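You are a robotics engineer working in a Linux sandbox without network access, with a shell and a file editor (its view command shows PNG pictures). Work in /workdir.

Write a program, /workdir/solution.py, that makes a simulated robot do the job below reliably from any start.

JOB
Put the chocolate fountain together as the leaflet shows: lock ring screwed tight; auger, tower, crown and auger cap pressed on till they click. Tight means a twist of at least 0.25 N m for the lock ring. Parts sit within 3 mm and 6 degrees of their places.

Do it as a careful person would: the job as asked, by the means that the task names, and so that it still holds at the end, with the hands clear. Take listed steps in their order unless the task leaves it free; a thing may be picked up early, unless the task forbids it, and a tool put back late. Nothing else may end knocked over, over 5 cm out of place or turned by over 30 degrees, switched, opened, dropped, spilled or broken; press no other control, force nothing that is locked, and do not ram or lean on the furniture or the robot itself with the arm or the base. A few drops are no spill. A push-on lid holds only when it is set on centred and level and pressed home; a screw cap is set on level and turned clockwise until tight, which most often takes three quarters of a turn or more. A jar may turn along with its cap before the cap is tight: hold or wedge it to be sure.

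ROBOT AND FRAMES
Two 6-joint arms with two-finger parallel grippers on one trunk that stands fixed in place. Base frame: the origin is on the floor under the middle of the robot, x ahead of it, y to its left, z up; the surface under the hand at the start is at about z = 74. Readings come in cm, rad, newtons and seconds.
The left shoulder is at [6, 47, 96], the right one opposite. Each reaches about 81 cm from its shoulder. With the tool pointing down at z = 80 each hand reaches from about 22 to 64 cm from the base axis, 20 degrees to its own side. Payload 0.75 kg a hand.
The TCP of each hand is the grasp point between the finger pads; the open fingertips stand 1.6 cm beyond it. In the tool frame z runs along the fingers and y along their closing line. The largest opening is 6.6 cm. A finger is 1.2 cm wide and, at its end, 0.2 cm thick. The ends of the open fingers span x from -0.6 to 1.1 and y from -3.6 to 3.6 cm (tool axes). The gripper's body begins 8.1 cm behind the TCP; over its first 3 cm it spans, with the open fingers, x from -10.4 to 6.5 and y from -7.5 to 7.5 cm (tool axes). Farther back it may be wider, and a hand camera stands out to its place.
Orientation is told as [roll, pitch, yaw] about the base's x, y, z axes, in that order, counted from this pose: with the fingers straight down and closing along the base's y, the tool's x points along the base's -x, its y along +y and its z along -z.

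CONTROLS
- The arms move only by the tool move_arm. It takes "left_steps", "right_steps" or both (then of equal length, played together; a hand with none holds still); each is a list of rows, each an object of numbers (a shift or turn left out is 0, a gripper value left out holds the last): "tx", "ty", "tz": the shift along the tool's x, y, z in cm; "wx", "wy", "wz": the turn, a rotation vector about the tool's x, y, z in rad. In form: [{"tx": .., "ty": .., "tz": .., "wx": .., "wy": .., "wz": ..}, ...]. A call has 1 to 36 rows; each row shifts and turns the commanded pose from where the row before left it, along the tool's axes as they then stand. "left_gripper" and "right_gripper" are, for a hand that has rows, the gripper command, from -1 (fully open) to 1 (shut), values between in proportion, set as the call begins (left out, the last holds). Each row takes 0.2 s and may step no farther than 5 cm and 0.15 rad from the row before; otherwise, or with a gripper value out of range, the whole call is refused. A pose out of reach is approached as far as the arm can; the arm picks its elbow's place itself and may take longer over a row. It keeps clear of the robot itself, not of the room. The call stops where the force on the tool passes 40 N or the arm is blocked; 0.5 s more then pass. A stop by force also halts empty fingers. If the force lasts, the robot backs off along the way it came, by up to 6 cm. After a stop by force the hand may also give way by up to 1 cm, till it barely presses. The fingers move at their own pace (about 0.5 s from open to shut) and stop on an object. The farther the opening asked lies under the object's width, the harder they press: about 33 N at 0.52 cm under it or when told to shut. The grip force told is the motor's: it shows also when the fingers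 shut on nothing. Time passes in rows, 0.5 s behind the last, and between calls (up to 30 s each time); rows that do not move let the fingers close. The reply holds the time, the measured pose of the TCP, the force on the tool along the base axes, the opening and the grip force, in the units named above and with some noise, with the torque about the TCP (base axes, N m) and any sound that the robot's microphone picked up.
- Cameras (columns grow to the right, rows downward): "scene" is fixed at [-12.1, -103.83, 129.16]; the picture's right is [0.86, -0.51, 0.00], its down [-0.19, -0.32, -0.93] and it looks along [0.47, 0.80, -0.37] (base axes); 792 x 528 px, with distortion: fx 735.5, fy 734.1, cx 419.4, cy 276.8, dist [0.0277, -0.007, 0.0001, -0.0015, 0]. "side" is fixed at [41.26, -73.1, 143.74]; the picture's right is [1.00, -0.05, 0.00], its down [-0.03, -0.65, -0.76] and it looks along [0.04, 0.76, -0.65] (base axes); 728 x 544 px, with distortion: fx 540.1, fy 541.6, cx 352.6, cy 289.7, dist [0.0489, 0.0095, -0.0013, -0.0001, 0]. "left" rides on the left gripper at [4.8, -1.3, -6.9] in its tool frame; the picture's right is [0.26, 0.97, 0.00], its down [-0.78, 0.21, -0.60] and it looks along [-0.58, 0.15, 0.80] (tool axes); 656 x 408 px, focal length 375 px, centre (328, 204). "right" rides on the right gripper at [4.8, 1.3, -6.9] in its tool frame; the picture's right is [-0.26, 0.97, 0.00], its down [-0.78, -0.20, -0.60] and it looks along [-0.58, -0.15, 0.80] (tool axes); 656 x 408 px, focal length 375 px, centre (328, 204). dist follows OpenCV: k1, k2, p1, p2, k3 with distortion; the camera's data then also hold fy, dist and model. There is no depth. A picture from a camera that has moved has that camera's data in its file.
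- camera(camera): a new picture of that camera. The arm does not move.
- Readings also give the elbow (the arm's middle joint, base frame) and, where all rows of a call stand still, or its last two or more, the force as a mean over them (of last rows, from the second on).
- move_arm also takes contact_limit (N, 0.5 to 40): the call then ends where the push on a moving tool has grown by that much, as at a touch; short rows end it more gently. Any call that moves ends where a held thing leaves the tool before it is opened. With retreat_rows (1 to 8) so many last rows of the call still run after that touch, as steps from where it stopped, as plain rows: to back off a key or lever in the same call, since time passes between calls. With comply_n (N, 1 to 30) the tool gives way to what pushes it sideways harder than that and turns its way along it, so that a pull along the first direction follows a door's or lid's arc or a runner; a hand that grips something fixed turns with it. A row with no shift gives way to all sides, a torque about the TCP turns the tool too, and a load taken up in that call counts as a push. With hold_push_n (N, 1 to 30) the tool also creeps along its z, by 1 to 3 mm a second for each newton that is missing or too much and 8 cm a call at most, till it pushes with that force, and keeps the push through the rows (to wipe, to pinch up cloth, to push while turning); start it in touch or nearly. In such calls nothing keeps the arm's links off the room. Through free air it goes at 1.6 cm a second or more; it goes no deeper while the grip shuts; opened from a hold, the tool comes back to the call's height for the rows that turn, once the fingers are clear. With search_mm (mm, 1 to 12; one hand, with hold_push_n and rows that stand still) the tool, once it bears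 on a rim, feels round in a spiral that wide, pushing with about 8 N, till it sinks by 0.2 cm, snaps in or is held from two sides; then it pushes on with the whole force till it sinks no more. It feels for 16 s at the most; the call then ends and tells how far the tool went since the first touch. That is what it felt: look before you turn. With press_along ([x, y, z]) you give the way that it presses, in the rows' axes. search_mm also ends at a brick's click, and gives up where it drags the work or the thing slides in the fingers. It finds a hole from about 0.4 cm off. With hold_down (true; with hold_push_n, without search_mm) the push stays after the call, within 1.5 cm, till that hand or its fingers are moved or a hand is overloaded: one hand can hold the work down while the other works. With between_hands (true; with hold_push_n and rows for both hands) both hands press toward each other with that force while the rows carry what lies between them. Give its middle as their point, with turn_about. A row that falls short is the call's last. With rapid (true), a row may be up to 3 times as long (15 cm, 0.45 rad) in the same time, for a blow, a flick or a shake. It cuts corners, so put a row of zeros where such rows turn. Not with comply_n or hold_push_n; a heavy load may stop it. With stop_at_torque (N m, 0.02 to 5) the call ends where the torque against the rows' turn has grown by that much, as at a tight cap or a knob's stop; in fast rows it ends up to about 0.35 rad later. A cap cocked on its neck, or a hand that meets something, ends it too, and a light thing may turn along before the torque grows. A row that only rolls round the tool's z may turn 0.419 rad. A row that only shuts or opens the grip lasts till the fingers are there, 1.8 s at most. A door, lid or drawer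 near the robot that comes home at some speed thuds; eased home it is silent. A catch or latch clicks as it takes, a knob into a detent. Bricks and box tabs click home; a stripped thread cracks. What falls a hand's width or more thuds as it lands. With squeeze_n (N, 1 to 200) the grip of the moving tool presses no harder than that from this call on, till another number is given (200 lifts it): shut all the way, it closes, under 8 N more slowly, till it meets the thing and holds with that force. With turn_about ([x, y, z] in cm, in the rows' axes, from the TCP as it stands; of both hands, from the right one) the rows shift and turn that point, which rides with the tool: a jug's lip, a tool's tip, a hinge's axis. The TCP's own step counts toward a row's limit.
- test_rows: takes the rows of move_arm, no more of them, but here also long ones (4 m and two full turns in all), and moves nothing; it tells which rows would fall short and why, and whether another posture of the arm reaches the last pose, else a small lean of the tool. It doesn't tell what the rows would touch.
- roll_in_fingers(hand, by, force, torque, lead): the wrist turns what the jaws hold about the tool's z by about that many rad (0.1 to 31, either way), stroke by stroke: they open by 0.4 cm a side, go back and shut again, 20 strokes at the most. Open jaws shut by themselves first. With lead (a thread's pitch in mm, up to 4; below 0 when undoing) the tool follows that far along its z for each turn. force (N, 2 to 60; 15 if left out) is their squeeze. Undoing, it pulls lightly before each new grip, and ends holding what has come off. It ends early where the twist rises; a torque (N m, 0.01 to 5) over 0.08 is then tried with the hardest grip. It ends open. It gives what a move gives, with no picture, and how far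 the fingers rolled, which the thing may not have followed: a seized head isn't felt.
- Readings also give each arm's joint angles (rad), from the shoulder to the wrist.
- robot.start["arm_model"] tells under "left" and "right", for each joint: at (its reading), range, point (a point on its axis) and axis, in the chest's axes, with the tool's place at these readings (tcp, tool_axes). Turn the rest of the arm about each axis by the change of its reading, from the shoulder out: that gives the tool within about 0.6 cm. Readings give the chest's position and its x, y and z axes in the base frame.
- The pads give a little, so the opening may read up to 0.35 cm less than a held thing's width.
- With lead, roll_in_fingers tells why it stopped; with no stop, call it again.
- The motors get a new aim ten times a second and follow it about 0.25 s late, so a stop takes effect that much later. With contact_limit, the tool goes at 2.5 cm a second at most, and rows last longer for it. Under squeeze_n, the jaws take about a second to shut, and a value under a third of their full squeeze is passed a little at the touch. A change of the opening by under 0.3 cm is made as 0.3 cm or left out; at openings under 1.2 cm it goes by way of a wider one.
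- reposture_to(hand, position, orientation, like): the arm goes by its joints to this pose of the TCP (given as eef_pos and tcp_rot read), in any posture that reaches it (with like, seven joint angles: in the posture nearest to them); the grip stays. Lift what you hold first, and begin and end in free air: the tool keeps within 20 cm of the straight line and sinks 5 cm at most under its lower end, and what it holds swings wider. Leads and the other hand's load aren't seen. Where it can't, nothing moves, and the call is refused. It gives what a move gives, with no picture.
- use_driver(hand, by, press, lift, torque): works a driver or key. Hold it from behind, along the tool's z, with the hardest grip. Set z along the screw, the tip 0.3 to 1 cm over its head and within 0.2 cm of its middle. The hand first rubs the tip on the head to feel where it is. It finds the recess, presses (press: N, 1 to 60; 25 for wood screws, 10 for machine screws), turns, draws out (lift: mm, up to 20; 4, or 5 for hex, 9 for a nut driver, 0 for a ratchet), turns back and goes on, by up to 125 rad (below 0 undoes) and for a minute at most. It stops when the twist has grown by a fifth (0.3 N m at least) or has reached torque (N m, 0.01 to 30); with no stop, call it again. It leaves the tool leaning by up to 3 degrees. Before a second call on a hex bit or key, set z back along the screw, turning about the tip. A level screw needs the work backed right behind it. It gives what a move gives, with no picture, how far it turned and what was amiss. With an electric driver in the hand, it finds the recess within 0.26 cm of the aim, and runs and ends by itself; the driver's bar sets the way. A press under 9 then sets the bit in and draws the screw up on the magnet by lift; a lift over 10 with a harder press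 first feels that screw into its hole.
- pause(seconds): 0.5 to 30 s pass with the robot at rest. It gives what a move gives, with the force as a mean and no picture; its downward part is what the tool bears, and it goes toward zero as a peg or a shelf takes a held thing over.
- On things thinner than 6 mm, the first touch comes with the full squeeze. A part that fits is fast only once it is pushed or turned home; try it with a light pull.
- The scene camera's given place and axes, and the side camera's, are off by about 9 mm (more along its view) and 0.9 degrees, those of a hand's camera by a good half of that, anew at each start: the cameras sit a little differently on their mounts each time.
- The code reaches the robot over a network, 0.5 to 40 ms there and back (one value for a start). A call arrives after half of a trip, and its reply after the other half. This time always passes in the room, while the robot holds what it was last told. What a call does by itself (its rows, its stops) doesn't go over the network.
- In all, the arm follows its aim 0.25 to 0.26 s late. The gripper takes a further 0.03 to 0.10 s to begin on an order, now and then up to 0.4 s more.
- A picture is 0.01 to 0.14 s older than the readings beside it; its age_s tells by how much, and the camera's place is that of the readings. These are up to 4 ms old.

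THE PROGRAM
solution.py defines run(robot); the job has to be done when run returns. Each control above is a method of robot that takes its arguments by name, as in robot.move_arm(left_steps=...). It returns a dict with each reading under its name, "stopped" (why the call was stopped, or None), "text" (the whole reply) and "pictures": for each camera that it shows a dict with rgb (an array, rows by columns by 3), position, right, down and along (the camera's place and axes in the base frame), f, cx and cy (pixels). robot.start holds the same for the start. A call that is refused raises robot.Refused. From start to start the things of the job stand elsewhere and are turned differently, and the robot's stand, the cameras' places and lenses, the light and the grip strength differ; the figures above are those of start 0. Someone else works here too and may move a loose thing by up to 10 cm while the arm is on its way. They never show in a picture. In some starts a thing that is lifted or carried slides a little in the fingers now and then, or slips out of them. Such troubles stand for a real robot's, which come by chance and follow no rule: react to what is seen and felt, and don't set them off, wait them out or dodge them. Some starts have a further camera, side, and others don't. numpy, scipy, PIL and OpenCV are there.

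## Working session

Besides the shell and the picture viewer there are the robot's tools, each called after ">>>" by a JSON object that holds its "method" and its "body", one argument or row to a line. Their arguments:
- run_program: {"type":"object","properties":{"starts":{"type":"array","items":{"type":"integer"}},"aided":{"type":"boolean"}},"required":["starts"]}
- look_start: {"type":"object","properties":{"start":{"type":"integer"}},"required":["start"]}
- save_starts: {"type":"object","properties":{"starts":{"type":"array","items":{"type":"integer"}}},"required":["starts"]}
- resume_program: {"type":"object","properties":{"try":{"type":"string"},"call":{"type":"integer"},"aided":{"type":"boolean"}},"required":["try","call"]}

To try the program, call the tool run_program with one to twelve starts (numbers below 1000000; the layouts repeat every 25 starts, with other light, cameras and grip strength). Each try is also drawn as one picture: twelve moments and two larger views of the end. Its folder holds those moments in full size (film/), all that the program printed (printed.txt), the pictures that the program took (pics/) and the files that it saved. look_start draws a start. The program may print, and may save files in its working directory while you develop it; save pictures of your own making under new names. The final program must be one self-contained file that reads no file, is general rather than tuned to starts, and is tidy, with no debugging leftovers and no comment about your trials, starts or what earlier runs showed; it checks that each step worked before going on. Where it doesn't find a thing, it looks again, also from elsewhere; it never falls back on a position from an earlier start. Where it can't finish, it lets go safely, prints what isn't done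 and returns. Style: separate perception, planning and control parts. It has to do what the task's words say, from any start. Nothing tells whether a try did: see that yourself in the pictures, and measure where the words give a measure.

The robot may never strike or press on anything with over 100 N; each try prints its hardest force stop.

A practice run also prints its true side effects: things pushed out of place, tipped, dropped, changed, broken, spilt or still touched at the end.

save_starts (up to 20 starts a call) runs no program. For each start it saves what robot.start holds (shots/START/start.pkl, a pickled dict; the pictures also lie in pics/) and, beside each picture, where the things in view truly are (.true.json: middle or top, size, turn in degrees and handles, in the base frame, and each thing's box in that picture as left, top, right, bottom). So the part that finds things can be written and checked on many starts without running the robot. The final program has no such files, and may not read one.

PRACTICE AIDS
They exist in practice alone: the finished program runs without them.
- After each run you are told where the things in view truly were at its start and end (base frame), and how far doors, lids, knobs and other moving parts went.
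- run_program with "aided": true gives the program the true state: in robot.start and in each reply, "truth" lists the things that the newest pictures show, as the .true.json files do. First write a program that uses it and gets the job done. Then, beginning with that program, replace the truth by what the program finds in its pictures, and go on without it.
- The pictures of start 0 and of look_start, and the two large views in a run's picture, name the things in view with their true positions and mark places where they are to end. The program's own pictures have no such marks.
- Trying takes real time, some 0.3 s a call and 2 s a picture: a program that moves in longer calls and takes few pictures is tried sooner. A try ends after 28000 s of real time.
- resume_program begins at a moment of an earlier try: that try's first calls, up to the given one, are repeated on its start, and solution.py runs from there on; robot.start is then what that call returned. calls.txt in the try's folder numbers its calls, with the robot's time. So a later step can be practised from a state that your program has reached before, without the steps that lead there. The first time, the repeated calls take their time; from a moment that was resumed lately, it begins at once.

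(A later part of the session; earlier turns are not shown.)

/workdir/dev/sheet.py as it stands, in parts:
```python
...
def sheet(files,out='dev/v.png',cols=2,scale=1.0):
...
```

>>> {"method": "run_program", "body": {
  "starts": [90,93,94,95,96,97,98,99,117,126,129,130]
}}

```text
start 90: the program ran to its end; ended at 721 s after 742 calls; force stops 0; side effects: none; picture: runs/069_start90/film.png
truly, at the start (base frame, cm): fountain base middle [54.2, -1.8, 79.0], turned -93.0 degrees; fountain basin middle [44.9, 21.1, 76.0], turned 73.0 degrees; sealing ring middle [34.7, 2.1, 74.4], turned -30.0 degrees; large tier middle [34.7, -15.6, 75.8], turned -74.0 degrees; medium tier middle [66.8, -27.2, 75.5], turned 39.0 degrees; small tier middle [32.5, -31.3, 75.3], turned -80.0 degrees; lock ring middle [55.3, 43.4, 74.7], turned 117.0 degrees; auger middle [47.1, 40.8, 82.8], turned 83.0 degrees; fountain tower middle [49.5, -36.2, 76.2], turned 1.0 degrees; fountain crown middle [50.8, -16.1, 75.3], turned 80.0 degrees; auger cap middle [35.3, 40.6, 74.9], turned -73.0 degrees; auger block middle [47.1, 40.8, 74.9], turned -97.0 degrees; basket slat middle [43.5, -45.7, 76.4], turned 0.0 degrees
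truly, at the end (base frame, cm): fountain base middle [54.3, -1.9, 79.0], turned -91.0 degrees; fountain basin middle [54.2, -1.9, 82.2], turned 56.0 degrees; sealing ring middle [54.3, -1.9, 81.0], turned -33.0 degrees; large tier middle [54.3, -1.9, 86.5], turned -105.0 degrees; medium tier middle [54.3, -1.9, 90.2], turned 65.0 degrees; small tier middle [54.3, -2.0, 93.7], turned 52.0 degrees; lock ring middle [54.3, -1.9, 82.1], turned -174.0 degrees; auger middle [54.3, -1.9, 90.9], turned 54.0 degrees; fountain tower middle [54.3, -1.9, 89.6], turned -136.0 degrees; fountain crown middle [54.3, -1.9, 96.7], turned 93.0 degrees; auger cap middle [54.3, -1.9, 99.1], turned 142.0 degrees; basket slat middle [43.5, -45.7, 76.4], turned 0.0 degrees; basket slat middle [43.5, -48.9, 76.4], turned 0.0 degrees; basket slat middle [43.5, -52.1, 76.4], turned 0.0 degrees; slat block middle [43.5, -50.5, 74.9], turned -90.0 degrees; auger block middle [47.1, 40.9, 74.9], turned -97.0 degrees
The fountain is put together.

start 93: the program ran to its end; ended at 797 s after 770 calls; force stops 0; side effects: none; picture: runs/069_start93/film.png
truly, at the start (base frame, cm): fountain base middle [53.0, 9.7, 79.0], turned 29.0 degrees; fountain basin middle [41.3, 38.0, 76.0], turned -93.0 degrees; sealing ring middle [59.2, 24.5, 74.4], turned 93.0 degrees; large tier middle [42.0, -13.4, 75.8], turned 108.0 degrees; medium tier middle [62.6, -7.4, 75.5], turned 90.0 degrees; small tier middle [35.3, -29.3, 75.3], turned 167.0 degrees; lock ring middle [36.2, 8.4, 74.7], turned -67.0 degrees; auger middle [60.0, 49.1, 82.8], turned 101.0 degrees; fountain tower middle [64.7, -23.1, 76.2], turned 87.0 degrees; fountain crown middle [56.9, -18.7, 75.3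], turned -1.0 degrees; auger cap middle [47.5, 50.4, 74.9], turned -109.0 degrees; basket slat middle [48.5, -50.3, 76.4], turned 0.0 degrees; basket slat middle [48.5, -47.1, 76.4], turned 0.0 degrees; basket slat middle [48.5, -43.9, 76.4], turned 0.0 degrees; slat block middle [48.5, -45.5, 74.9], turned -90.0 degrees; basket slat middle [48.5, -40.7, 76.4], turned 0.0 degrees
truly, at the end (base frame, cm): fountain base middle [52.9, 9.5, 79.0], turned 27.0 degrees; fountain basin middle [52.9, 9.5, 82.2], turned -114.0 degrees; sealing ring middle [53.0, 9.5, 81.0], turned 117.0 degrees; large tier middle [53.0, 9.5, 86.5], turned 128.0 degrees; medium tier middle [52.9, 9.5, 90.2], turned 127.0 degrees; small tier middle [52.9, 9.5, 93.7], turned 68.0 degrees; lock ring middle [52.9, 9.5, 82.1], turned -94.0 degrees; auger middle [52.9, 9.5, 90.9], turned 61.0 degrees; fountain tower middle [52.9, 9.5, 89.6], turned -105.0 degrees; fountain crown middle [52.9, 9.5, 96.7], turned 35.0 degrees; auger cap middle [52.9, 9.5, 99.1], turned -161.0 degrees; basket slat middle [48.5, -40.7, 76.4], turned 0.0 degrees; basket slat middle [48.5, -43.9, 76.4], turned 0.0 degrees; basket slat middle [48.5, -47.1, 76.4], turned 0.0 degrees; basket slat middle [48.5, -50.3, 76.4], turned 0.0 degrees; slat block middle [48.5, -45.5, 74.9], turned -90.0 degrees
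small tier: the small tier needs another grip to reach its seat
crown: the right hand has lost its load
crown: the crown is not where it was
crown: the crown needs another grip to reach its seat
The fountain is put together.

start 94: the program ran to its end; ended at 764 s after 749 calls; force stops 0; side effects: none; picture: runs/069_start94/film.png
truly, at the start (base frame, cm): fountain base middle [53.8, 7.2, 79.0], turned 103.0 degrees; fountain basin middle [36.5, 44.7, 76.0], turned 104.0 degrees; sealing ring middle [51.6, 24.9, 74.4], turned -144.0 degrees; large tier middle [35.2, -4.9, 75.8], turned 95.0 degrees; medium tier middle [50.3, -15.9, 75.5], turned -76.0 degrees; small tier middle [35.9, -21.2, 75.3], turned 157.0 degrees; lock ring middle [36.0, 9.2, 74.7], turned -71.0 degrees; auger middle [54.0, 41.4, 82.8], turned 104.0 degrees; fountain tower middle [69.7, -19.8, 76.2], turned -25.0 degrees; fountain crown middle [41.4, -36.9, 75.3], turned 178.0 degrees; auger cap middle [28.9, 17.1, 74.9], turned -71.0 degrees; basket slat middle [43.5, -45.7, 76.4], turned 0.0 degrees
truly, at the end (base frame, cm): fountain base middle [53.8, 7.2, 79.0], turned 103.0 degrees; fountain basin middle [53.8, 7.3, 82.2], turned 69.0 degrees; sealing ring middle [53.8, 7.2, 81.0], turned -163.0 degrees; large tier middle [53.8, 7.2, 86.5], turned 129.0 degrees; medium tier middle [53.8, 7.2, 90.2], turned -73.0 degrees; small tier middle [53.8, 7.2, 93.7], turned -136.0 degrees; lock ring middle [53.8, 7.2, 82.1], turned -72.0 degrees; auger middle [53.8, 7.2, 90.9], turned 63.0 degrees; fountain tower middle [53.8, 7.2, 89.6], turned -136.0 degrees; fountain crown middle [53.8, 7.2, 96.7], turned 81.0 degrees; auger cap middle [53.8, 7.2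, 99.1], turned 39.0 degrees; basket slat middle [43.5, -45.7, 76.4], turned 0.0 degrees; basket slat middle [43.5, -48.9, 76.4], turned 0.0 degrees; basket slat middle [43.5, -52.1, 76.4], turned 0.0 degrees; slat block middle [43.5, -50.5, 74.9], turned -90.0 degrees; basket slat middle [43.5, -55.3, 76.4], turned 0.0 degrees
sealing ring: the fingers have missed the sealing ring
tower: the tower needs another grip to reach its seat
tower: the crown is not where it was
small tier: the small tier needs another grip to reach its seat
The fountain is put together.

start 95: the program ran to its end; ended at 688 s after 675 calls; force stops 0; side effects: none; picture: runs/069_start95/film.png
truly, at the start (base frame, cm): fountain base middle [48.8, 12.1, 79.0], turned -83.0 degrees; fountain basin middle [38.9, 32.4, 76.0], turned 89.0 degrees; sealing ring middle [66.3, 36.3, 74.4], turned -19.0 degrees; large tier middle [36.0, -6.6, 75.8], turned 100.0 degrees; medium tier middle [54.4, -5.6, 75.5], turned -11.0 degrees; small tier middle [30.5, -22.7, 75.3], turned 4.0 degrees; lock ring middle [45.9, 52.4, 74.7], turned 155.0 degrees; auger middle [58.7, 44.6, 82.8], turned 107.0 degrees; fountain tower middle [49.8, -23.6, 76.2], turned 79.0 degrees; fountain crown middle [33.4, 7.1, 75.3], turned -62.0 degrees; auger cap middle [28.3, 45.4, 74.9], turned -1.0 degrees; auger block middle [58.7, 44.6, 74.9], turned -73.0 degrees; fountain leaflet middle [76.8, 4.5, 87.3], turned -94.0 degrees
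truly, at the end (base frame, cm): fountain base middle [48.6, 12.3, 79.0], turned -84.0 degrees; fountain basin middle [48.5, 12.3, 82.2], turned 62.0 degrees; sealing ring middle [48.6, 12.2, 81.0], turned -108.0 degrees; large tier middle [48.6, 12.3, 86.5], turned 64.0 degrees; medium tier middle [48.6, 12.3, 90.2], turned -2.0 degrees; small tier middle [48.6, 12.2, 93.7], turned -117.0 degrees; lock ring middle [48.6, 12.3, 82.1], turned 100.0 degrees; auger middle [48.6, 12.3, 90.9], turned 67.0 degrees; fountain tower middle [48.6, 12.3, 89.6], turned -124.0 degrees; fountain crown middle [48.6, 12.3, 96.7], turned -71.0 degrees; auger cap middle [48.6, 12.3, 99.1], turned 98.0 degrees; basket slat middle [43.5, -40.7, 76.4], turned 0.0 degrees; basket slat middle [43.5, -43.9, 76.4], turned 0.0 degrees; basket slat middle [43.5, -47.1, 76.4], turned 0.0 degrees; basket slat middle [43.5, -50.3, 76.4], turned 0.0 degrees; slat block middle [43.5, -45.5, 74.9], turned -90.0 degrees
small tier: the small tier needs another grip to reach its seat
The fountain is put together.

start 96: the program ran to its end; ended at 702 s after 728 calls; force stops 0; side effects: none; picture: runs/069_start96/film.png
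truly, at the start (base frame, cm): fountain base middle [52.9, 1.1, 79.0], turned -4.0 degrees; fountain basin middle [39.6, 24.7, 76.0], turned -24.0 degrees; sealing ring middle [56.6, 17.7, 74.4], turned -39.0 degrees; large tier middle [35.2, -7.6, 75.8], turned 88.0 degrees; medium tier middle [63.5, -35.5, 75.5], turned -107.0 degrees; small tier middle [38.4, -35.1, 75.3], turned 125.0 degrees; lock ring middle [69.3, 36.3, 74.7], turned -98.0 degrees; auger middle [51.6, 42.7, 82.8], turned 73.0 degrees; fountain tower middle [52.4, -23.7, 76.2], turned -6.0 degrees; fountain crown middle [30.7, -22.5, 75.3], turned -14.0 degrees; auger cap middle [44.0, 42.8, 74.9], turned -67.0 degrees; auger block middle [51.6, 42.7, 74.9], turned -107.0 degrees; basket slat middle [43.5, -45.7, 76.4], turned 0.0 degrees; fountain leaflet middle [75.3, 4.2, 87.3], turned -89.0 degrees
truly, at the end (base frame, cm): fountain base middle [52.7, 1.1, 79.0], turned -4.0 degrees; fountain basin middle [52.7, 1.2, 82.2], turned -24.0 degrees; sealing ring middle [52.7, 1.2, 81.0], turned -33.0 degrees; large tier middle [52.7, 1.1, 86.5], turned 153.0 degrees; medium tier middle [52.8, 1.1, 90.2], turned -62.0 degrees; small tier middle [52.8, 1.2, 93.7], turned 140.0 degrees; lock ring middle [52.7, 1.1, 82.1], turned -135.0 degrees; auger middle [52.7, 1.1, 90.9], turned 30.0 degrees; fountain tower middle [52.7, 1.1, 89.6], turned -128.0 degrees; fountain crown middle [52.7, 1.1, 96.7], turned -60.0 degrees; auger cap middle [52.7, 1.1, 99.1], turned -113.0 degrees; basket slat middle [43.5, -45.7, 76.4], turned 0.0 degrees; basket slat middle [43.5, -48.9, 76.4], turned 0.0 degrees; basket slat middle [43.5, -52.1, 76.4], turned 0.0 degrees; slat block middle [43.5, -50.5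, 74.9], turned -90.0 degrees; basket slat middle [43.5, -55.3, 76.4], turned 0.0 degrees
basin: the basin is not where it was
The fountain is put together.

start 97: the program ran to its end; ended at 748 s after 718 calls; force stops 1, the hardest at 40 N; side effects: none; picture: runs/069_start97/film.png
truly, at the start (base frame, cm): fountain base middle [38.6, 6.8, 79.0], turned -109.0 degrees; fountain basin middle [36.5, 30.2, 76.0], turned 88.0 degrees; sealing ring middle [53.3, 21.4, 74.4], turned 145.0 degrees; large tier middle [35.1, -16.2, 75.8], turned 12.0 degrees; medium tier middle [54.8, -14.6, 75.5], turned 95.0 degrees; small tier middle [44.4, -31.3, 75.3], turned -115.0 degrees; lock ring middle [33.6, 49.9, 74.7], turned -14.0 degrees; auger middle [50.4, 39.7, 82.8], turned 82.0 degrees; fountain tower middle [70.3, -22.8, 76.2], turned 12.0 degrees; fountain crown middle [53.1, 5.7, 75.3], turned 93.0 degrees; auger cap middle [53.4, 30.7, 74.9], turned -37.0 degrees; auger block middle [50.4, 39.7, 74.9], turned -98.0 degrees
truly, at the end (base frame, cm): fountain base middle [38.5, 6.8, 79.0], turned -112.0 degrees; fountain basin middle [38.5, 6.9, 82.2], turned 67.0 degrees; sealing ring middle [38.5, 6.8, 81.0], turned 119.0 degrees; large tier middle [38.5, 6.9, 86.5], turned -5.0 degrees; medium tier middle [38.5, 6.9, 90.2], turned 125.0 degrees; small tier middle [38.4, 6.9, 93.7], turned -105.0 degrees; lock ring middle [38.5, 6.8, 82.1], turned -83.0 degrees; auger middle [38.5, 6.8, 90.9], turned 36.0 degrees; fountain tower middle [38.5, 6.8, 89.6], turned -113.0 degrees; fountain crown middle [38.5, 6.8, 96.7], turned 121.0 degrees; auger cap middle [38.5, 6.8, 99.1], turned -96.0 degrees; basket slat middle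 [43.5, -45.7, 76.4], turned 0.0 degrees; basket slat middle [43.5, -48.9, 76.4], turned 0.0 degrees; basket slat middle [43.5, -52.1, 76.4], turned 0.0 degrees; slat block middle [43.5, -50.5, 74.9], turned -90.0 degrees; basket slat middle [43.5, -55.3, 76.4], turned 0.0 degrees
basin: the fingers have missed the basin
tower: the tower needs another grip to reach its seat
tower: the small tier is not where it was
The fountain is put together.

start 98: the program ran to its end; ended at 649 s after 639 calls; force stops 0; side effects: none; picture: runs/069_start98/film.png
truly, at the start (base frame, cm): fountain base middle [46.9, 8.7, 79.0], turned -78.0 degrees; fountain basin middle [37.1, 33.9, 76.0], turned 173.0 degrees; sealing ring middle [32.4, 15.1, 74.4], turned 120.0 degrees; large tier middle [35.2, -17.3, 75.8], turned 75.0 degrees; medium tier middle [58.7, -13.0, 75.5], turned 17.0 degrees; small tier middle [35.9, -34.1, 75.3], turned -149.0 degrees; lock ring middle [52.5, 29.6, 74.7], turned 31.0 degrees; auger middle [54.5, 42.7, 82.8], turned 107.0 degrees; fountain tower middle [61.8, -29.3, 76.2], turned 37.0 degrees; fountain crown middle [46.8, -32.5, 75.3], turned -132.0 degrees; auger cap middle [54.5, 52.6, 74.9], turned -160.0 degrees
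truly, at the end (base frame, cm): fountain base middle [46.8, 8.9, 79.0], turned -80.0 degrees; fountain basin middle [46.7, 8.9, 82.2], turned 150.0 degrees; sealing ring middle [46.8, 8.9, 81.0], turned 132.0 degrees; large tier middle [46.8, 9.0, 86.5], turned 54.0 degrees; medium tier middle [46.8, 8.9, 90.2], turned 40.0 degrees; small tier middle [46.8, 9.0, 93.7], turned -4.0 degrees; lock ring middle [46.8, 8.9, 82.1], turned 6.0 degrees; auger middle [46.8, 8.9, 90.9], turned 72.0 degrees; fountain tower middle [46.8, 8.9, 89.6], turned -115.0 degrees; fountain crown middle [46.8, 8.9, 96.7], turned -93.0 degrees; auger cap middle [46.8, 8.9, 99.1], turned 151.0 degrees; basket slat middle [43.5, -45.7, 76.4], turned 0.0 degrees; basket slat middle [43.5, -48.9, 76.4], turned 0.0 degrees; basket slat middle [43.5, -52.1, 76.4], turned 0.0 degrees; slat block middle [43.5, -50.5, 74.9], turned -90.0 degrees; basket slat middle [43.5, -55.3, 76.4], turned 0.0 degrees
The fountain is put together.

start 99: the program ran to its end; ended at 665 s after 650 calls; force stops 0; side effects: none; picture: runs/069_start99/film.png
truly, at the start (base frame, cm): fountain base middle [35.2, 13.0, 79.0], turned 179.0 degrees; fountain basin middle [46.6, 33.9, 76.0], turned 92.0 degrees; sealing ring middle [61.2, 35.3, 74.4], turned 17.0 degrees; large tier middle [36.3, -5.8, 75.8], turned 107.0 degrees; medium tier middle [53.1, -5.7, 75.5], turned -97.0 degrees; small tier middle [35.8, -25.3, 75.3], turned 9.0 degrees; lock ring middle [48.5, 16.3, 74.7], turned 170.0 degrees; auger middle [47.3, 55.2, 82.8], turned 60.0 degrees; fountain tower middle [53.3, -22.5, 76.2], turned 64.0 degrees; fountain crown middle [55.5, 7.4, 75.3], turned -88.0 degrees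; auger cap middle [66.5, 51.8, 74.9], turned 117.0 degrees; auger block middle [47.3, 55.2, 74.9], turned -120.0 degrees; basket slat middle [43.5, -35.7, 76.4], turned 0.0 degrees; basket slat middle [43.5, -38.9, 76.4], turned 0.0 degrees; fountain leaflet middle [78.9, 16.4, 87.3], turned -85.0 degrees; slat block middle [43.5, -40.5, 74.9], turned -90.0 degrees
truly, at the end (base frame, cm): fountain base middle [35.2, 13.2, 79.0], turned 177.0 degrees; fountain basin middle [35.3, 13.2, 82.2], turned 61.0 degrees; sealing ring middle [35.2, 13.2, 81.0], turned -16.0 degrees; large tier middle [35.1, 13.1, 86.5], turned 112.0 degrees; medium tier middle [35.1, 13.2, 90.2], turned -78.0 degrees; small tier middle [35.3, 13.2, 93.7], turned 148.0 degrees; lock ring middle [35.2, 13.2, 82.1], turned -112.0 degrees; auger middle [35.2, 13.2, 90.9], turned 5.0 degrees; fountain tower middle [35.2, 13.2, 89.6], turned -108.0 degrees; fountain crown middle [35.2, 13.2, 96.7], turned -76.0 degrees; auger cap middle [35.2, 13.2, 99.1], turned 70.0 degrees; basket slat middle [43.5, -38.9, 76.4], turned 0.0 degrees; basket slat middle [43.5, -42.1, 76.4], turned 0.0 degrees; basket slat middle [43.5, -35.7, 76.4], turned 0.0 degrees; basket slat middle [43.5, -45.3, 76.4], turned 0.0 degrees; slat block middle [43.5, -40.5, 74.9], turned -90.0 degrees
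The fountain is put together.

start 117: the program ran to its end; ended at 655 s after 640 calls; force stops 0; side effects: none; picture: runs/069_start117/film.png
truly, at the start (base frame, cm): fountain base middle [34.1, 8.0, 79.0], turned -10.0 degrees; fountain basin middle [36.8, 40.5, 76.0], turned -176.0 degrees; sealing ring middle [57.1, 30.1, 74.4], turned 104.0 degrees; large tier middle [39.1, -13.0, 75.8], turned 99.0 degrees; medium tier middle [52.7, 6.7, 75.5], turned 103.0 degrees; small tier middle [34.9, -29.1, 75.3], turned -113.0 degrees; lock ring middle [34.4, 24.3, 74.7], turned -76.0 degrees; auger middle [60.1, 43.4, 82.8], turned 54.0 degrees; fountain tower middle [52.1, -29.0, 76.2], turned -23.0 degrees; fountain crown middle [52.4, -14.3, 75.3], turned -93.0 degrees; auger cap middle [49.2, 43.8, 74.9], turned 102.0 degrees; auger block middle [60.1, 43.4, 74.9], turned -126.0 degrees
truly, at the end (base frame, cm): fountain base middle [33.8, 8.3, 79.0], turned -63.0 degrees; fountain basin middle [33.9, 8.3, 82.2], turned 107.0 degrees; sealing ring middle [33.9, 8.3, 81.0], turned 3.0 degrees; large tier middle [33.8, 8.3, 86.5], turned 119.0 degrees; medium tier middle [33.9, 8.3, 90.2], turned 139.0 degrees; small tier middle [33.8, 8.3, 93.7], turned -98.0 degrees; lock ring middle [33.8, 8.3, 82.1], turned -143.0 degrees; auger middle [33.8, 8.3, 90.9], turned 11.0 degrees; fountain tower middle [33.8, 8.3, 89.6], turned -124.0 degrees; fountain crown middle [33.8, 8.3, 96.7], turned -63.0 degrees; auger cap middle [33.8, 8.3, 99.1], turned 58.0 degrees; basket slat middle [43.5, -40.7, 76.4], turned 0.0 degrees; basket slat middle [43.5, -43.9, 76.4], turned 0.0 degrees; basket slat middle [43.5, -47.1, 76.4], turned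 0.0 degrees; basket slat middle [43.5, -50.3, 76.4], turned 0.0 degrees; slat block middle [43.5, -45.5, 74.9], turned -90.0 degrees
The fountain is put together.

start 126: the program ran to its end; ended at 685 s after 669 calls; force stops 0; side effects: none; picture: runs/069_start126/film.png
truly, at the start (base frame, cm): fountain base middle [34.7, 3.9, 79.0], turned -29.0 degrees; fountain basin middle [36.3, 26.0, 76.0], turned 172.0 degrees; sealing ring middle [62.3, 9.8, 74.4], turned 117.0 degrees; large tier middle [33.8, -17.9, 75.8], turned 97.0 degrees; medium tier middle [58.3, -13.4, 75.5], turned 66.0 degrees; small tier middle [39.9, -36.0, 75.3], turned 72.0 degrees; lock ring middle [72.8, 30.7, 74.7], turned 33.0 degrees; auger middle [51.5, 33.3, 82.8], turned 93.0 degrees; fountain tower middle [49.5, -22.1, 76.2], turned 157.0 degrees; fountain crown middle [51.6, 1.3, 75.3], turned -87.0 degrees; auger cap middle [59.9, 42.9, 74.9], turned -64.0 degrees; auger block middle [51.5, 33.3, 74.9], turned -87.0 degrees
truly, at the end (base frame, cm): fountain base middle [34.5, 3.9, 79.0], turned -31.0 degrees; fountain basin middle [34.5, 4.0, 82.2], turned 150.0 degrees; sealing ring middle [34.4, 3.9, 81.0], turned 89.0 degrees; large tier middle [34.4, 4.0, 86.5], turned 68.0 degrees; medium tier middle [34.5, 4.0, 90.2], turned 95.0 degrees; small tier middle [34.5, 3.9, 93.7], turned 69.0 degrees; lock ring middle [34.5, 3.9, 82.1], turned -2.0 degrees; auger middle [34.5, 3.9, 90.9], turned 42.0 degrees; fountain tower middle [34.5, 3.9, 89.6], turned 173.0 degrees; fountain crown middle [34.5, 3.9, 96.7], turned -114.0 degrees; auger cap middle [34.5, 3.9, 99.1], turned -111.0 degrees; basket slat middle [43.5, -45.7, 76.4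], turned 0.0 degrees; basket slat middle [43.5, -48.9, 76.4], turned 0.0 degrees; basket slat middle [43.5, -52.1, 76.4], turned 0.0 degrees; slat block middle [43.5, -50.5, 74.9], turned -90.0 degrees; basket slat middle [43.5, -55.3, 76.4], turned 0.0 degrees
small tier: the small tier is not where it was
The fountain is put together.

start 129: the program ran to its end; ended at 668 s after 650 calls; force stops 0; side effects: none; picture: runs/069_start129/film.png
truly, at the start (base frame, cm): fountain base middle [38.0, 5.5, 79.0], turned -49.0 degrees; fountain basin middle [36.9, 29.4, 76.0], turned 87.0 degrees; sealing ring middle [69.3, 25.7, 74.4], turned 39.0 degrees; large tier middle [36.4, -14.0, 75.8], turned 89.0 degrees; medium tier middle [59.8, -7.2, 75.5], turned 95.0 degrees; small tier middle [48.5, -27.4, 75.3], turned 11.0 degrees; lock ring middle [63.0, 7.7, 74.7], turned 53.0 degrees; auger middle [55.4, 42.5, 82.8], turned 70.0 degrees; fountain tower middle [62.1, -32.7, 76.2], turned -73.0 degrees; fountain crown middle [35.0, -26.7, 75.3], turned 60.0 degrees; auger cap middle [52.9, 24.4, 74.9], turned 31.0 degrees; auger block middle [55.4, 42.5, 74.9], turned -110.0 degrees; basket slat middle [43.5, -45.7, 76.4], turned 0.0 degrees; basket slat middle [43.5, -48.9, 76.4], turned 0.0 degrees
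truly, at the end (base frame, cm): fountain base middle [38.0, 5.5, 79.0], turned -50.0 degrees; fountain basin middle [38.0, 5.4, 82.2], turned 58.0 degrees; sealing ring middle [38.1, 5.5, 81.0], turned 18.0 degrees; large tier middle [38.0, 5.5, 86.5], turned -1.0 degrees; medium tier middle [38.1, 5.5, 90.2], turned 120.0 degrees; small tier middle [38.0, 5.6, 93.7], turned 44.0 degrees; lock ring middle [38.0, 5.5, 82.1], turned 23.0 degrees; auger middle [38.0, 5.5, 90.9], turned 29.0 degrees; fountain tower middle [38.0, 5.5, 89.6], turned -128.0 degrees; fountain crown middle [38.0, 5.5, 96.7], turned 72.0 degrees; auger cap middle [38.0, 5.5, 99.1], turned 21.0 degrees; basket slat middle [43.5, -45.7, 76.4], turned 0.0 degrees; basket slat middle [43.5, -48.9, 76.4], turned 0.0 degrees; basket slat middle [43.5, -52.1, 76.4], turned 0.0 degrees; slat block middle [43.5, -50.5, 74.9], turned -90.0 degrees; basket slat middle [43.5, -55.3, 76.4], turned 0.0 degrees
The fountain is put together.

start 130: the program ran to its end; ended at 792 s after 753 calls; force stops 0; side effects: none; picture: runs/069_start130/film.png
truly, at the start (base frame, cm): fountain base middle [38.4, 12.4, 79.0], turned 105.0 degrees; fountain basin middle [36.8, 37.6, 76.0], turned 99.0 degrees; sealing ring middle [48.9, 58.2, 74.4], turned 177.0 degrees; large tier middle [37.0, -8.2, 75.8], turned 97.0 degrees; medium tier middle [60.1, -13.7, 75.5], turned -48.0 degrees; small tier middle [32.1, -31.9, 75.3], turned -102.0 degrees; lock ring middle [31.0, 53.0, 74.7], turned -132.0 degrees; auger middle [52.5, 39.9, 82.8], turned 53.0 degrees; fountain tower middle [54.5, -33.7, 76.2], turned 3.0 degrees; fountain crown middle [34.7, -21.5, 75.3], turned -105.0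 degrees; auger cap middle [50.6, 51.1, 74.9], turned 17.0 degrees; auger block middle [52.5, 39.9, 74.9], turned -127.0 degrees; fountain leaflet middle [73.9, 20.8, 87.3], turned -81.0 degrees
truly, at the end (base frame, cm): fountain base middle [38.4, 12.5, 79.0], turned 105.0 degrees; fountain basin middle [38.4, 12.4, 82.2], turned 64.0 degrees; sealing ring middle [38.4, 12.4, 81.0], turned 127.0 degrees; large tier middle [38.5, 12.5, 86.5], turned 8.0 degrees; medium tier middle [38.4, 12.5, 90.2], turned -12.0 degrees; small tier middle [38.4, 12.5, 93.7], turned -115.0 degrees; lock ring middle [38.4, 12.5, 82.1], turned 164.0 degrees; auger middle [38.4, 12.5, 90.9], turned 22.0 degrees; fountain tower middle [38.4, 12.5, 89.6], turned -160.0 degrees; fountain crown middle [38.4, 12.5, 96.7], turned -121.0 degrees; auger cap middle [38.4, 12.5, 99.1], turned -19.0 degrees; basket slat middle [43.5, -40.7, 76.4], turned 0.0 degrees; basket slat middle [43.5, -43.9, 76.4], turned 0.0 degrees; basket slat middle [43.5, -47.1, 76.4], turned 0.0 degrees; basket slat middle [43.5, -50.3, 76.4], turned 0.0 degrees; slat block middle [43.5, -45.5, 74.9], turned -90.0 degrees
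tower: the tower is not seen between the fingers
large tier: the large tier is not seen between the fingers
medium tier: the medium tier is not seen between the fingers
medium tier: the medium tier is not seen between the fingers
The fountain is put together.
```

```bash
cd /workdir; cat dev/basemove.py; cat dev/sheet.py; cat dev/probe.py; cat dev/resume.py; cat dev/res.sh; ls runs/069_start117/pics | wc -l; ls runs/069_start117/pics | head -8
```

```text
import sys,pickle,numpy as np
for run in sys.argv[1:]:
    L=pickle.load(open(f'/workdir/runs/{run}/log.pkl','rb')); rows=[]
    for n,k,r in L:
        if isinstance(r,dict) and 'truth' in r:
            b=[t for t in r['truth'] if t['name']=='fountain base']
            if b: rows.append((*b[0]['centre'][:2],b[0]['yaw']))
    if not rows: continue
    a=np.array(rows); print(run,a[0],'moved',(a[-1]-a[0]).round(1))
import sys,glob,cv2,numpy as np,os
def sheet(files,out='dev/v.png',cols=2,scale=1.0):
    ims=[]
    for f in files:
        im=cv2.imread(f)
        if 'left' in f or 'right' in f: im=im[::-1,::-1].copy()
        im=cv2.resize(im,(int(656*scale),int(408*scale)),interpolation=cv2.INTER_AREA)
        cv2.putText(im,os.path.basename(f)[:-4],(4,14),0,0.5,(0,255,255),1); ims.append(im)
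    while len(ims)%cols: ims.append(ims[0]*0)
    cv2.imwrite(out,np.vstack([np.hstack(ims[i:i+cols]) for i in range(0,len(ims),cols)]))
if __name__=='__main__':
    d=sys.argv[1]; fs=sorted(glob.glob(d+'/pics/*.png')); fs=[f for f in fs if not os.path.basename(f).startswith('000')]
    a,b=int(sys.argv[2]),int(sys.argv[3]); print(len(fs))
    sheet(fs[a:b],sys.argv[6] if len(sys.argv)>6 else 'dev/v.png',int(sys.argv[4]) if len(sys.argv)>4 else 2,float(sys.argv[5]) if len(sys.argv)>5 else 1.)
def run(robot):
    r = robot.start
    print("\n".join(l for l in r["text"].split("\n") if not l.startswith(("right", "chest"))))
    p = robot.camera(camera="right")
    for t in p.get("truth", []):
        if t["name"] in ("fountain base", "lock ring", "sealing ring", "fountain basin"):
            print(t["name"], t["centre"], t["yaw"], t["tilt"])
import sys,pickle,base64,zlib,re
from build import build
run,name=sys.argv[1:3]; b=open(f'/workdir/runs/{run}/state_{name.replace(" ","_")}.pkl','rb').read(); t=pickle.loads(b)['reply']['t']
s=build(['/workdir/dev/rec.py']+sys.argv[3:])+f'\nrestore({base64.b64encode(zlib.compress(b))!r},{name!r})\n'
open('/workdir/solution.py','w').write(s)
print(t,[l for l in open(f'/workdir/runs/{run}/calls.txt') if abs(float(re.findall(r'[\d.]+(?= s)',l)[0])-t)<.6] if 0 else '')
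for l in open(f'/workdir/runs/{run}/calls.txt'):
    m=re.search(r'(\d+\.\d+)',l)
    if m and abs(float(m.group(1))-t)<0.9: print(l.rstrip()[:100])
#!/bin/bash
# res.sh RUN step 'python line'
cat /workdir/dev/drop.py > /tmp/hook.py; echo "$3" >> /tmp/hook.py; cd /workdir/dev; python resume.py "$1" "$2" /tmp/hook.py
sed -i 's/awkward = pose/awkward = SGN[0] * pose/' /workdir/solution.py
572
000_left.json
000_left.png
000_right.json
000_right.png
000_scene.json
000_scene.png
000_side.json
000_side.png
```

View /workdir/runs/069_start117/film.png

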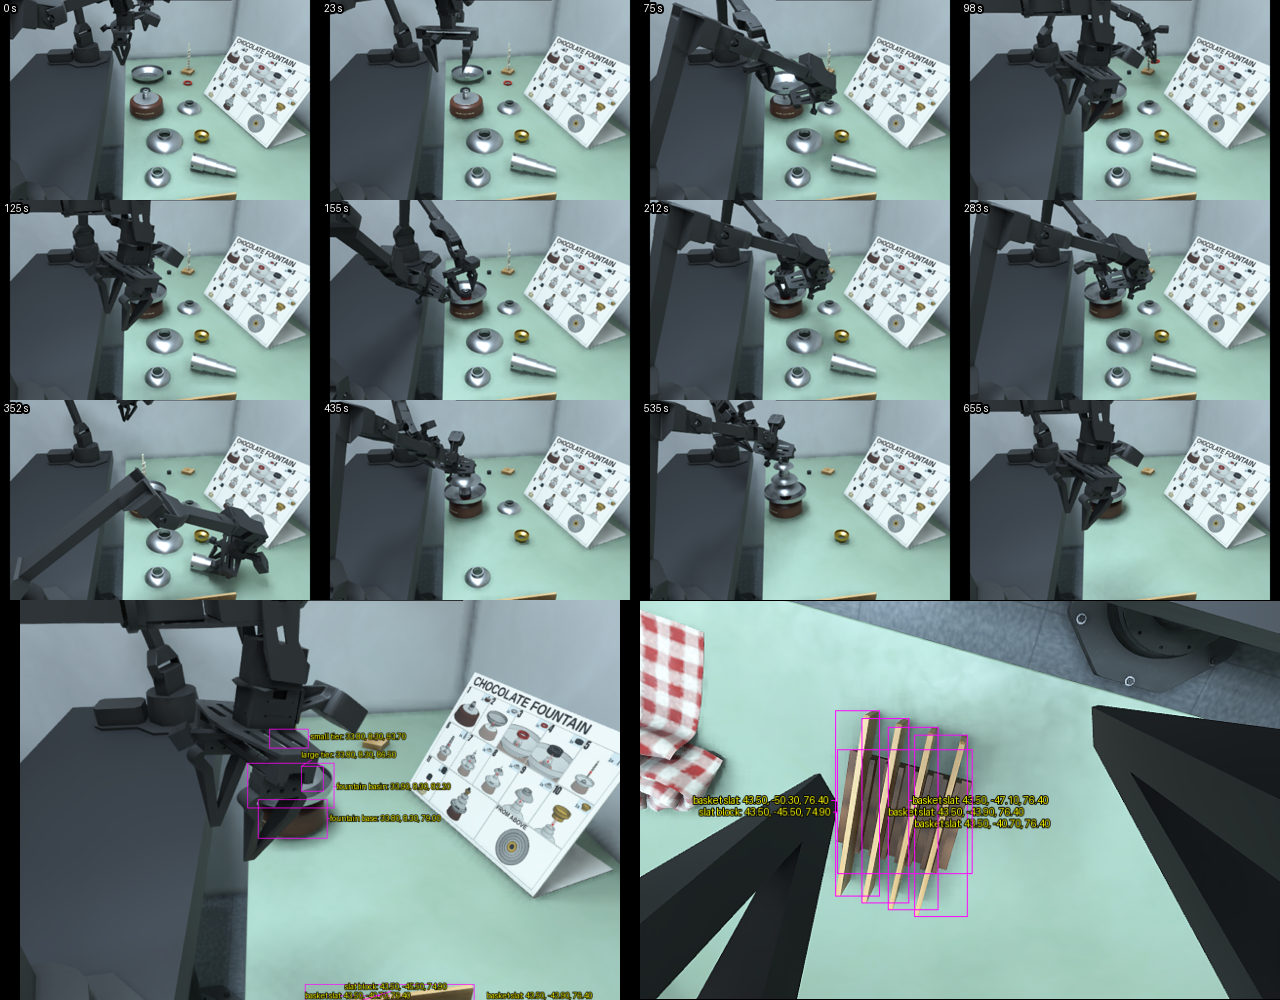

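```bash
cd /workdir; awk '$2>160 && $2<290' runs/069_start117/calls.txt | awk '{printf "%s:%s%s ", $1,$2,substr($4,1,1)} END{print ""}'; ls runs/069_start117/pics | grep png | sed -n 60,130p | tr '\n' ' '
```

```text
161:162.8r 162:164.1r 163:164.1c 164:165.5m 165:165.5c 166:166.9m 167:166.9c 168:167.8m 169:169.3m 170:171.7r 171:171.7c 172:171.9c 173:173.0m 174:178.8m 175:179.9m 176:179.9c 177:180.2c 178:181.2m 179:187.7m 180:187.7c 181:188.6m 182:190.2m 183:191.2m 184:200.8m 185:201.9m 186:201.9c 187:202.1c 188:203.0m 189:209.4m 190:209.4c 191:210.3m 192:211.7m 193:212.7m 194:220.7m 195:221.8m 196:221.8c 197:222.0c 198:223.1m 199:229.5m 200:229.5c 201:230.4m 202:231.8m 203:232.8m 204:240.0m 205:241.1m 206:241.1c 207:241.3c 208:242.2m 209:248.6m 210:248.7c 211:249.5m 212:250.9m 213:251.9m 214:263.1m 215:264.2m 216:264.2c 217:264.4c 218:265.2m 219:271.6m 220:271.6c 221:273.2m 222:274.2m 223:283.0m 224:284.2m 225:284.3c 226:284.5c 227:285.5m 228:286.3r 
129_right.png 132_left.png 133_right.png 139_left.png 141_left.png 145_left.png 148_left.png 152_left.png 153_right.png 156_left.png 157_right.png 159_left.png 160_right.png 165_left.png 166_right.png 168_left.png 170_left.png 171_left.png 172_right.png 174_left.png 175_right.png 179_left.png 180_right.png 184_left.png 186_left.png 188_left.png 192_left.png 193_right.png 198_left.png 199_right.png 203_left.png 210_left.png 211_right.png 214_left.png 221_left.png 222_right.png 226_left.png 233_left.png 234_right.png 237_left.png 244_left.png 245_right.png 248_left.png 254_left.png 255_right.png 259_left.png 269_left.png 270_right.png 274_left.png 276_left.png 278_left.png 281_left.png 284_left.png 285_right.png 288_left.png 289_right.png 291_left.png 292_right.png 295_left.png 296_right.png 299_left.png 300_left.png 301_right.png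 306_left.png 307_right.png 313_left.png 314_right.png 317_left.png 318_right.png 323_right.png 325_right.png 
```

```bash
cd /workdir; python - <<'E'
import sys; sys.path.insert(0,'dev')
from sheet import sheet
d='runs/069_start117/pics/'
sheet([d+f'{n}_right.png' for n in (193,199,211,222,234,245,255,270,285)],'/tmp/r117.png',3,0.65)
E
```

```text
(no output)
```

View /tmp/r117.png

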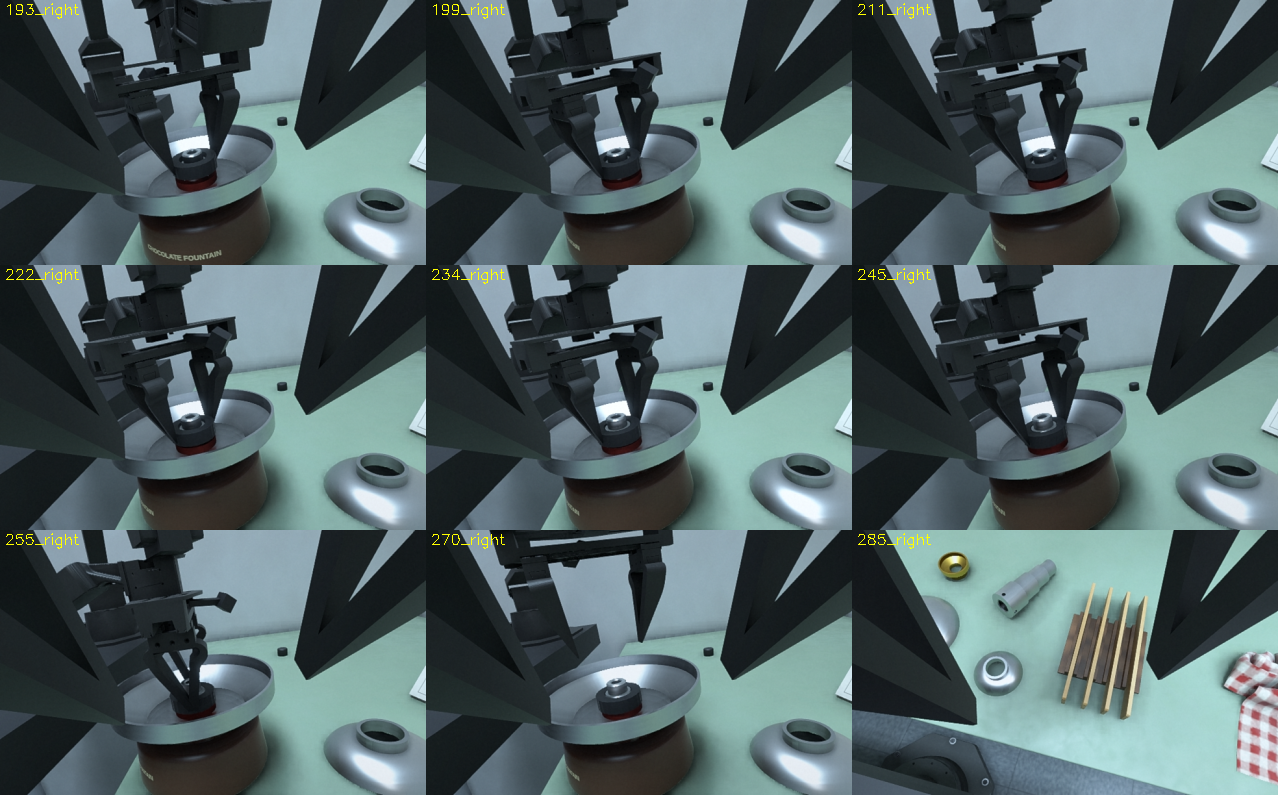

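```bash
cd /workdir; cp dev/probe.py solution.py
```

```text
(no output)
```

>>> {"method": "resume_program", "body": {
  "try": "069_start117",
  "call": 173,
  "aided": true
}}

```text
start 117: the program ran to its end; ended at 173 s after 1 calls; force stops 0; side effects: cf lock is still touched; picture: runs/070_start117/film.png
truly, at the start (base frame, cm): fountain base middle [34.1, 8.0, 79.0], turned -10.0 degrees; fountain basin middle [36.8, 40.5, 76.0], turned -176.0 degrees; sealing ring middle [57.1, 30.1, 74.4], turned 104.0 degrees; large tier middle [39.1, -13.0, 75.8], turned 99.0 degrees; medium tier middle [52.7, 6.7, 75.5], turned 103.0 degrees; small tier middle [34.9, -29.1, 75.3], turned -113.0 degrees; lock ring middle [34.4, 24.3, 74.7], turned -76.0 degrees; auger middle [60.1, 43.4, 82.8], turned 54.0 degrees; fountain tower middle [52.1, -29.0, 76.2], turned -23.0 degrees; fountain crown middle [52.4, -14.3, 75.3], turned -93.0 degrees; auger cap middle [49.2, 43.8, 74.9], turned 102.0 degrees; auger block middle [60.1, 43.4, 74.9], turned -126.0 degrees
truly, at the end (base frame, cm): fountain base middle [34.1, 8.0, 79.0], turned -10.0 degrees; fountain basin middle [34.1, 8.0, 82.2], turned 164.0 degrees; sealing ring middle [34.0, 8.0, 81.0], turned 67.0 degrees; large tier middle [39.1, -13.0, 75.8], turned 99.0 degrees; medium tier middle [52.7, 6.7, 75.5], turned 103.0 degrees; small tier middle [34.9, -29.1, 75.3], turned -113.0 degrees; lock ring middle [34.1, 8.0, 82.7], turned -86.0 degrees; auger middle [60.1, 43.4, 82.8], turned 54.0 degrees; fountain tower middle [52.1, -29.0, 76.2], turned -23.0 degrees; fountain crown middle [52.4, -14.3, 75.3], turned -93.0 degrees; auger cap middle [49.2, 43.8, 74.9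], turned 102.0 degrees; basket slat middle [43.5, -40.7, 76.4], turned 0.0 degrees; basket slat middle [43.5, -43.9, 76.4], turned 0.0 degrees; fountain leaflet middle [77.1, 0.2, 87.3], turned -75.0 degrees; slat block middle [43.5, -45.5, 74.9], turned -90.0 degrees; basket slat middle [43.5, -47.1, 76.4], turned 0.0 degrees
t: 173.0
left_eef_pos: [34.01, 7.41, 84.1]
left_tcp_rot: [-0.063, -0.038, -0.892]
left_contact_force: [0.4, 0.0, 8.6]
left_wrist_torque: [0.04, 0.3, -0.02]
left_width: 4.84
left_finger_force: 30.0
left_joint angles: [0.93, 0.569, 0.0, 1.489, 0.07, 1.045, 0.003]
left_elbow: [18.69, 30.0, 118.11]
left joints allow a turn about the tool's z of: [2.967, -2.967]
fountain base [34.1, 8.0, 79.0] -10.0 0
fountain basin [34.1, 8.0, 82.2] 164.0 0
sealing ring [34.0, 8.0, 81.0] 67.0 0
lock ring [34.1, 8.0, 82.7] -86.0 0
```

>>> {"method": "resume_program", "body": {
  "try": "069_start117",
  "call": 174,
  "aided": true
}}

```text
start 117: the program ran to its end; ended at 179 s after 1 calls; force stops 0; side effects: cf lock is still touched; picture: runs/071_start117/film.png
truly, at the start (base frame, cm): fountain base middle [34.1, 8.0, 79.0], turned -10.0 degrees; fountain basin middle [36.8, 40.5, 76.0], turned -176.0 degrees; sealing ring middle [57.1, 30.1, 74.4], turned 104.0 degrees; large tier middle [39.1, -13.0, 75.8], turned 99.0 degrees; medium tier middle [52.7, 6.7, 75.5], turned 103.0 degrees; small tier middle [34.9, -29.1, 75.3], turned -113.0 degrees; lock ring middle [34.4, 24.3, 74.7], turned -76.0 degrees; auger middle [60.1, 43.4, 82.8], turned 54.0 degrees; fountain tower middle [52.1, -29.0, 76.2], turned -23.0 degrees; fountain crown middle [52.4, -14.3, 75.3], turned -93.0 degrees; auger cap middle [49.2, 43.8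, 74.9], turned 102.0 degrees; auger block middle [60.1, 43.4, 74.9], turned -126.0 degrees
truly, at the end (base frame, cm): fountain base middle [33.9, 8.3, 79.0], turned -63.0 degrees; fountain basin middle [33.9, 8.3, 82.2], turned 107.0 degrees; sealing ring middle [33.9, 8.3, 81.0], turned 3.0 degrees; large tier middle [39.1, -13.0, 75.8], turned 99.0 degrees; medium tier middle [52.7, 6.7, 75.5], turned 103.0 degrees; small tier middle [34.9, -29.1, 75.3], turned -113.0 degrees; lock ring middle [33.9, 8.3, 82.6], turned 101.0 degrees; auger middle [60.1, 43.4, 82.8], turned 54.0 degrees; fountain tower middle [52.1, -29.0, 76.2], turned -23.0 degrees; fountain crown middle [52.4, -14.3, 75.3], turned -93.0 degrees; auger cap middle [49.2, 43.8, 74.9], turned 102.0 degrees; basket slat middle [43.5, -40.7, 76.4], turned 0.0 degrees; basket slat middle [43.5, -43.9, 76.4], turned 0.0 degrees; fountain leaflet middle [77.1, 0.2, 87.3], turned -75.0 degrees; slat block middle [43.5, -45.5, 74.9], turned -90.0 degrees; basket slat middle [43.5, -47.1, 76.4], turned 0.0 degrees
t: 178.8
left_eef_pos: [33.31, 8.19, 83.69]
left_tcp_rot: [0.057, 0.005, 2.462]
left_contact_force: [3.7, -5.5, 1.0]
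left_wrist_torque: [-0.49, 0.13, 0.11]
left_width: 4.84
left_finger_force: 30.0
left_joint angles: [0.935, 0.557, 0.0, 1.527, 0.063, 1.038, -2.918]
left_elbow: [18.39, 30.2, 118.31]
left joints allow a turn about the tool's z of: [0.0, -5.934]
fountain base [33.9, 8.3, 79.0] -63.0 0
fountain basin [33.9, 8.3, 82.2] 107.0 0
sealing ring [33.9, 8.3, 81.0] 3.0 0
lock ring [33.9, 8.3, 82.6] 101.0 0
```

>>> {"method": "resume_program", "body": {
  "try": "069_start117",
  "call": 175,
  "aided": true
}}

```text
start 117: the program ran to its end; ended at 180 s after 1 calls; force stops 0; side effects: cf lock is still touched; picture: runs/072_start117/film.png
truly, at the start (base frame, cm): fountain base middle [34.1, 8.0, 79.0], turned -10.0 degrees; fountain basin middle [36.8, 40.5, 76.0], turned -176.0 degrees; sealing ring middle [57.1, 30.1, 74.4], turned 104.0 degrees; large tier middle [39.1, -13.0, 75.8], turned 99.0 degrees; medium tier middle [52.7, 6.7, 75.5], turned 103.0 degrees; small tier middle [34.9, -29.1, 75.3], turned -113.0 degrees; lock ring middle [34.4, 24.3, 74.7], turned -76.0 degrees; auger middle [60.1, 43.4, 82.8], turned 54.0 degrees; fountain tower middle [52.1, -29.0, 76.2], turned -23.0 degrees; fountain crown middle [52.4, -14.3, 75.3], turned -93.0 degrees; auger cap middle [49.2, 43.8, 74.9], turned 102.0 degrees; auger block middle [60.1, 43.4, 74.9], turned -126.0 degrees
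truly, at the end (base frame, cm): fountain base middle [33.9, 8.3, 79.0], turned -63.0 degrees; fountain basin middle [33.9, 8.3, 82.2], turned 107.0 degrees; sealing ring middle [33.9, 8.3, 81.0], turned 3.0 degrees; large tier middle [39.1, -13.0, 75.8], turned 99.0 degrees; medium tier middle [52.7, 6.7, 75.5], turned 103.0 degrees; small tier middle [34.9, -29.1, 75.3], turned -113.0 degrees; lock ring middle [33.9, 8.3, 82.6], turned 101.0 degrees; auger middle [60.1, 43.4, 82.8], turned 54.0 degrees; fountain tower middle [52.1, -29.0, 76.2], turned -23.0 degrees; fountain crown middle [52.4, -14.3, 75.3], turned -93.0 degrees; auger cap middle [49.2, 43.8, 74.9], turned 102.0 degrees; basket slat middle [43.5, -40.7, 76.4], turned 0.0 degrees; basket slat middle [43.5, -43.9, 76.4], turned 0.0 degrees; fountain leaflet middle [77.1, 0.2, 87.3], turned -75.0 degrees; slat block middle [43.5, -45.5, 74.9], turned -90.0 degrees; basket slat middle [43.5, -47.1, 76.4], turned 0.0 degrees
t: 179.9
left_eef_pos: [33.31, 8.19, 83.68]
left_tcp_rot: [0.057, 0.005, 2.457]
left_contact_force: [0.2, 2.0, 1.0]
left_wrist_torque: [-0.41, 0.1, -0.07]
left_width: 4.84
left_finger_force: 30.0
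left_joint angles: [0.935, 0.557, 0.0, 1.527, 0.063, 1.038, -2.922]
left_elbow: [18.39, 30.2, 118.31]
left joints allow a turn about the tool's z of: [0.0, -5.934]
fountain base [33.9, 8.3, 79.0] -63.0 0
fountain basin [33.9, 8.3, 82.2] 107.0 0
sealing ring [33.9, 8.3, 81.0] 3.0 0
lock ring [33.9, 8.3, 82.6] 101.0 0
```

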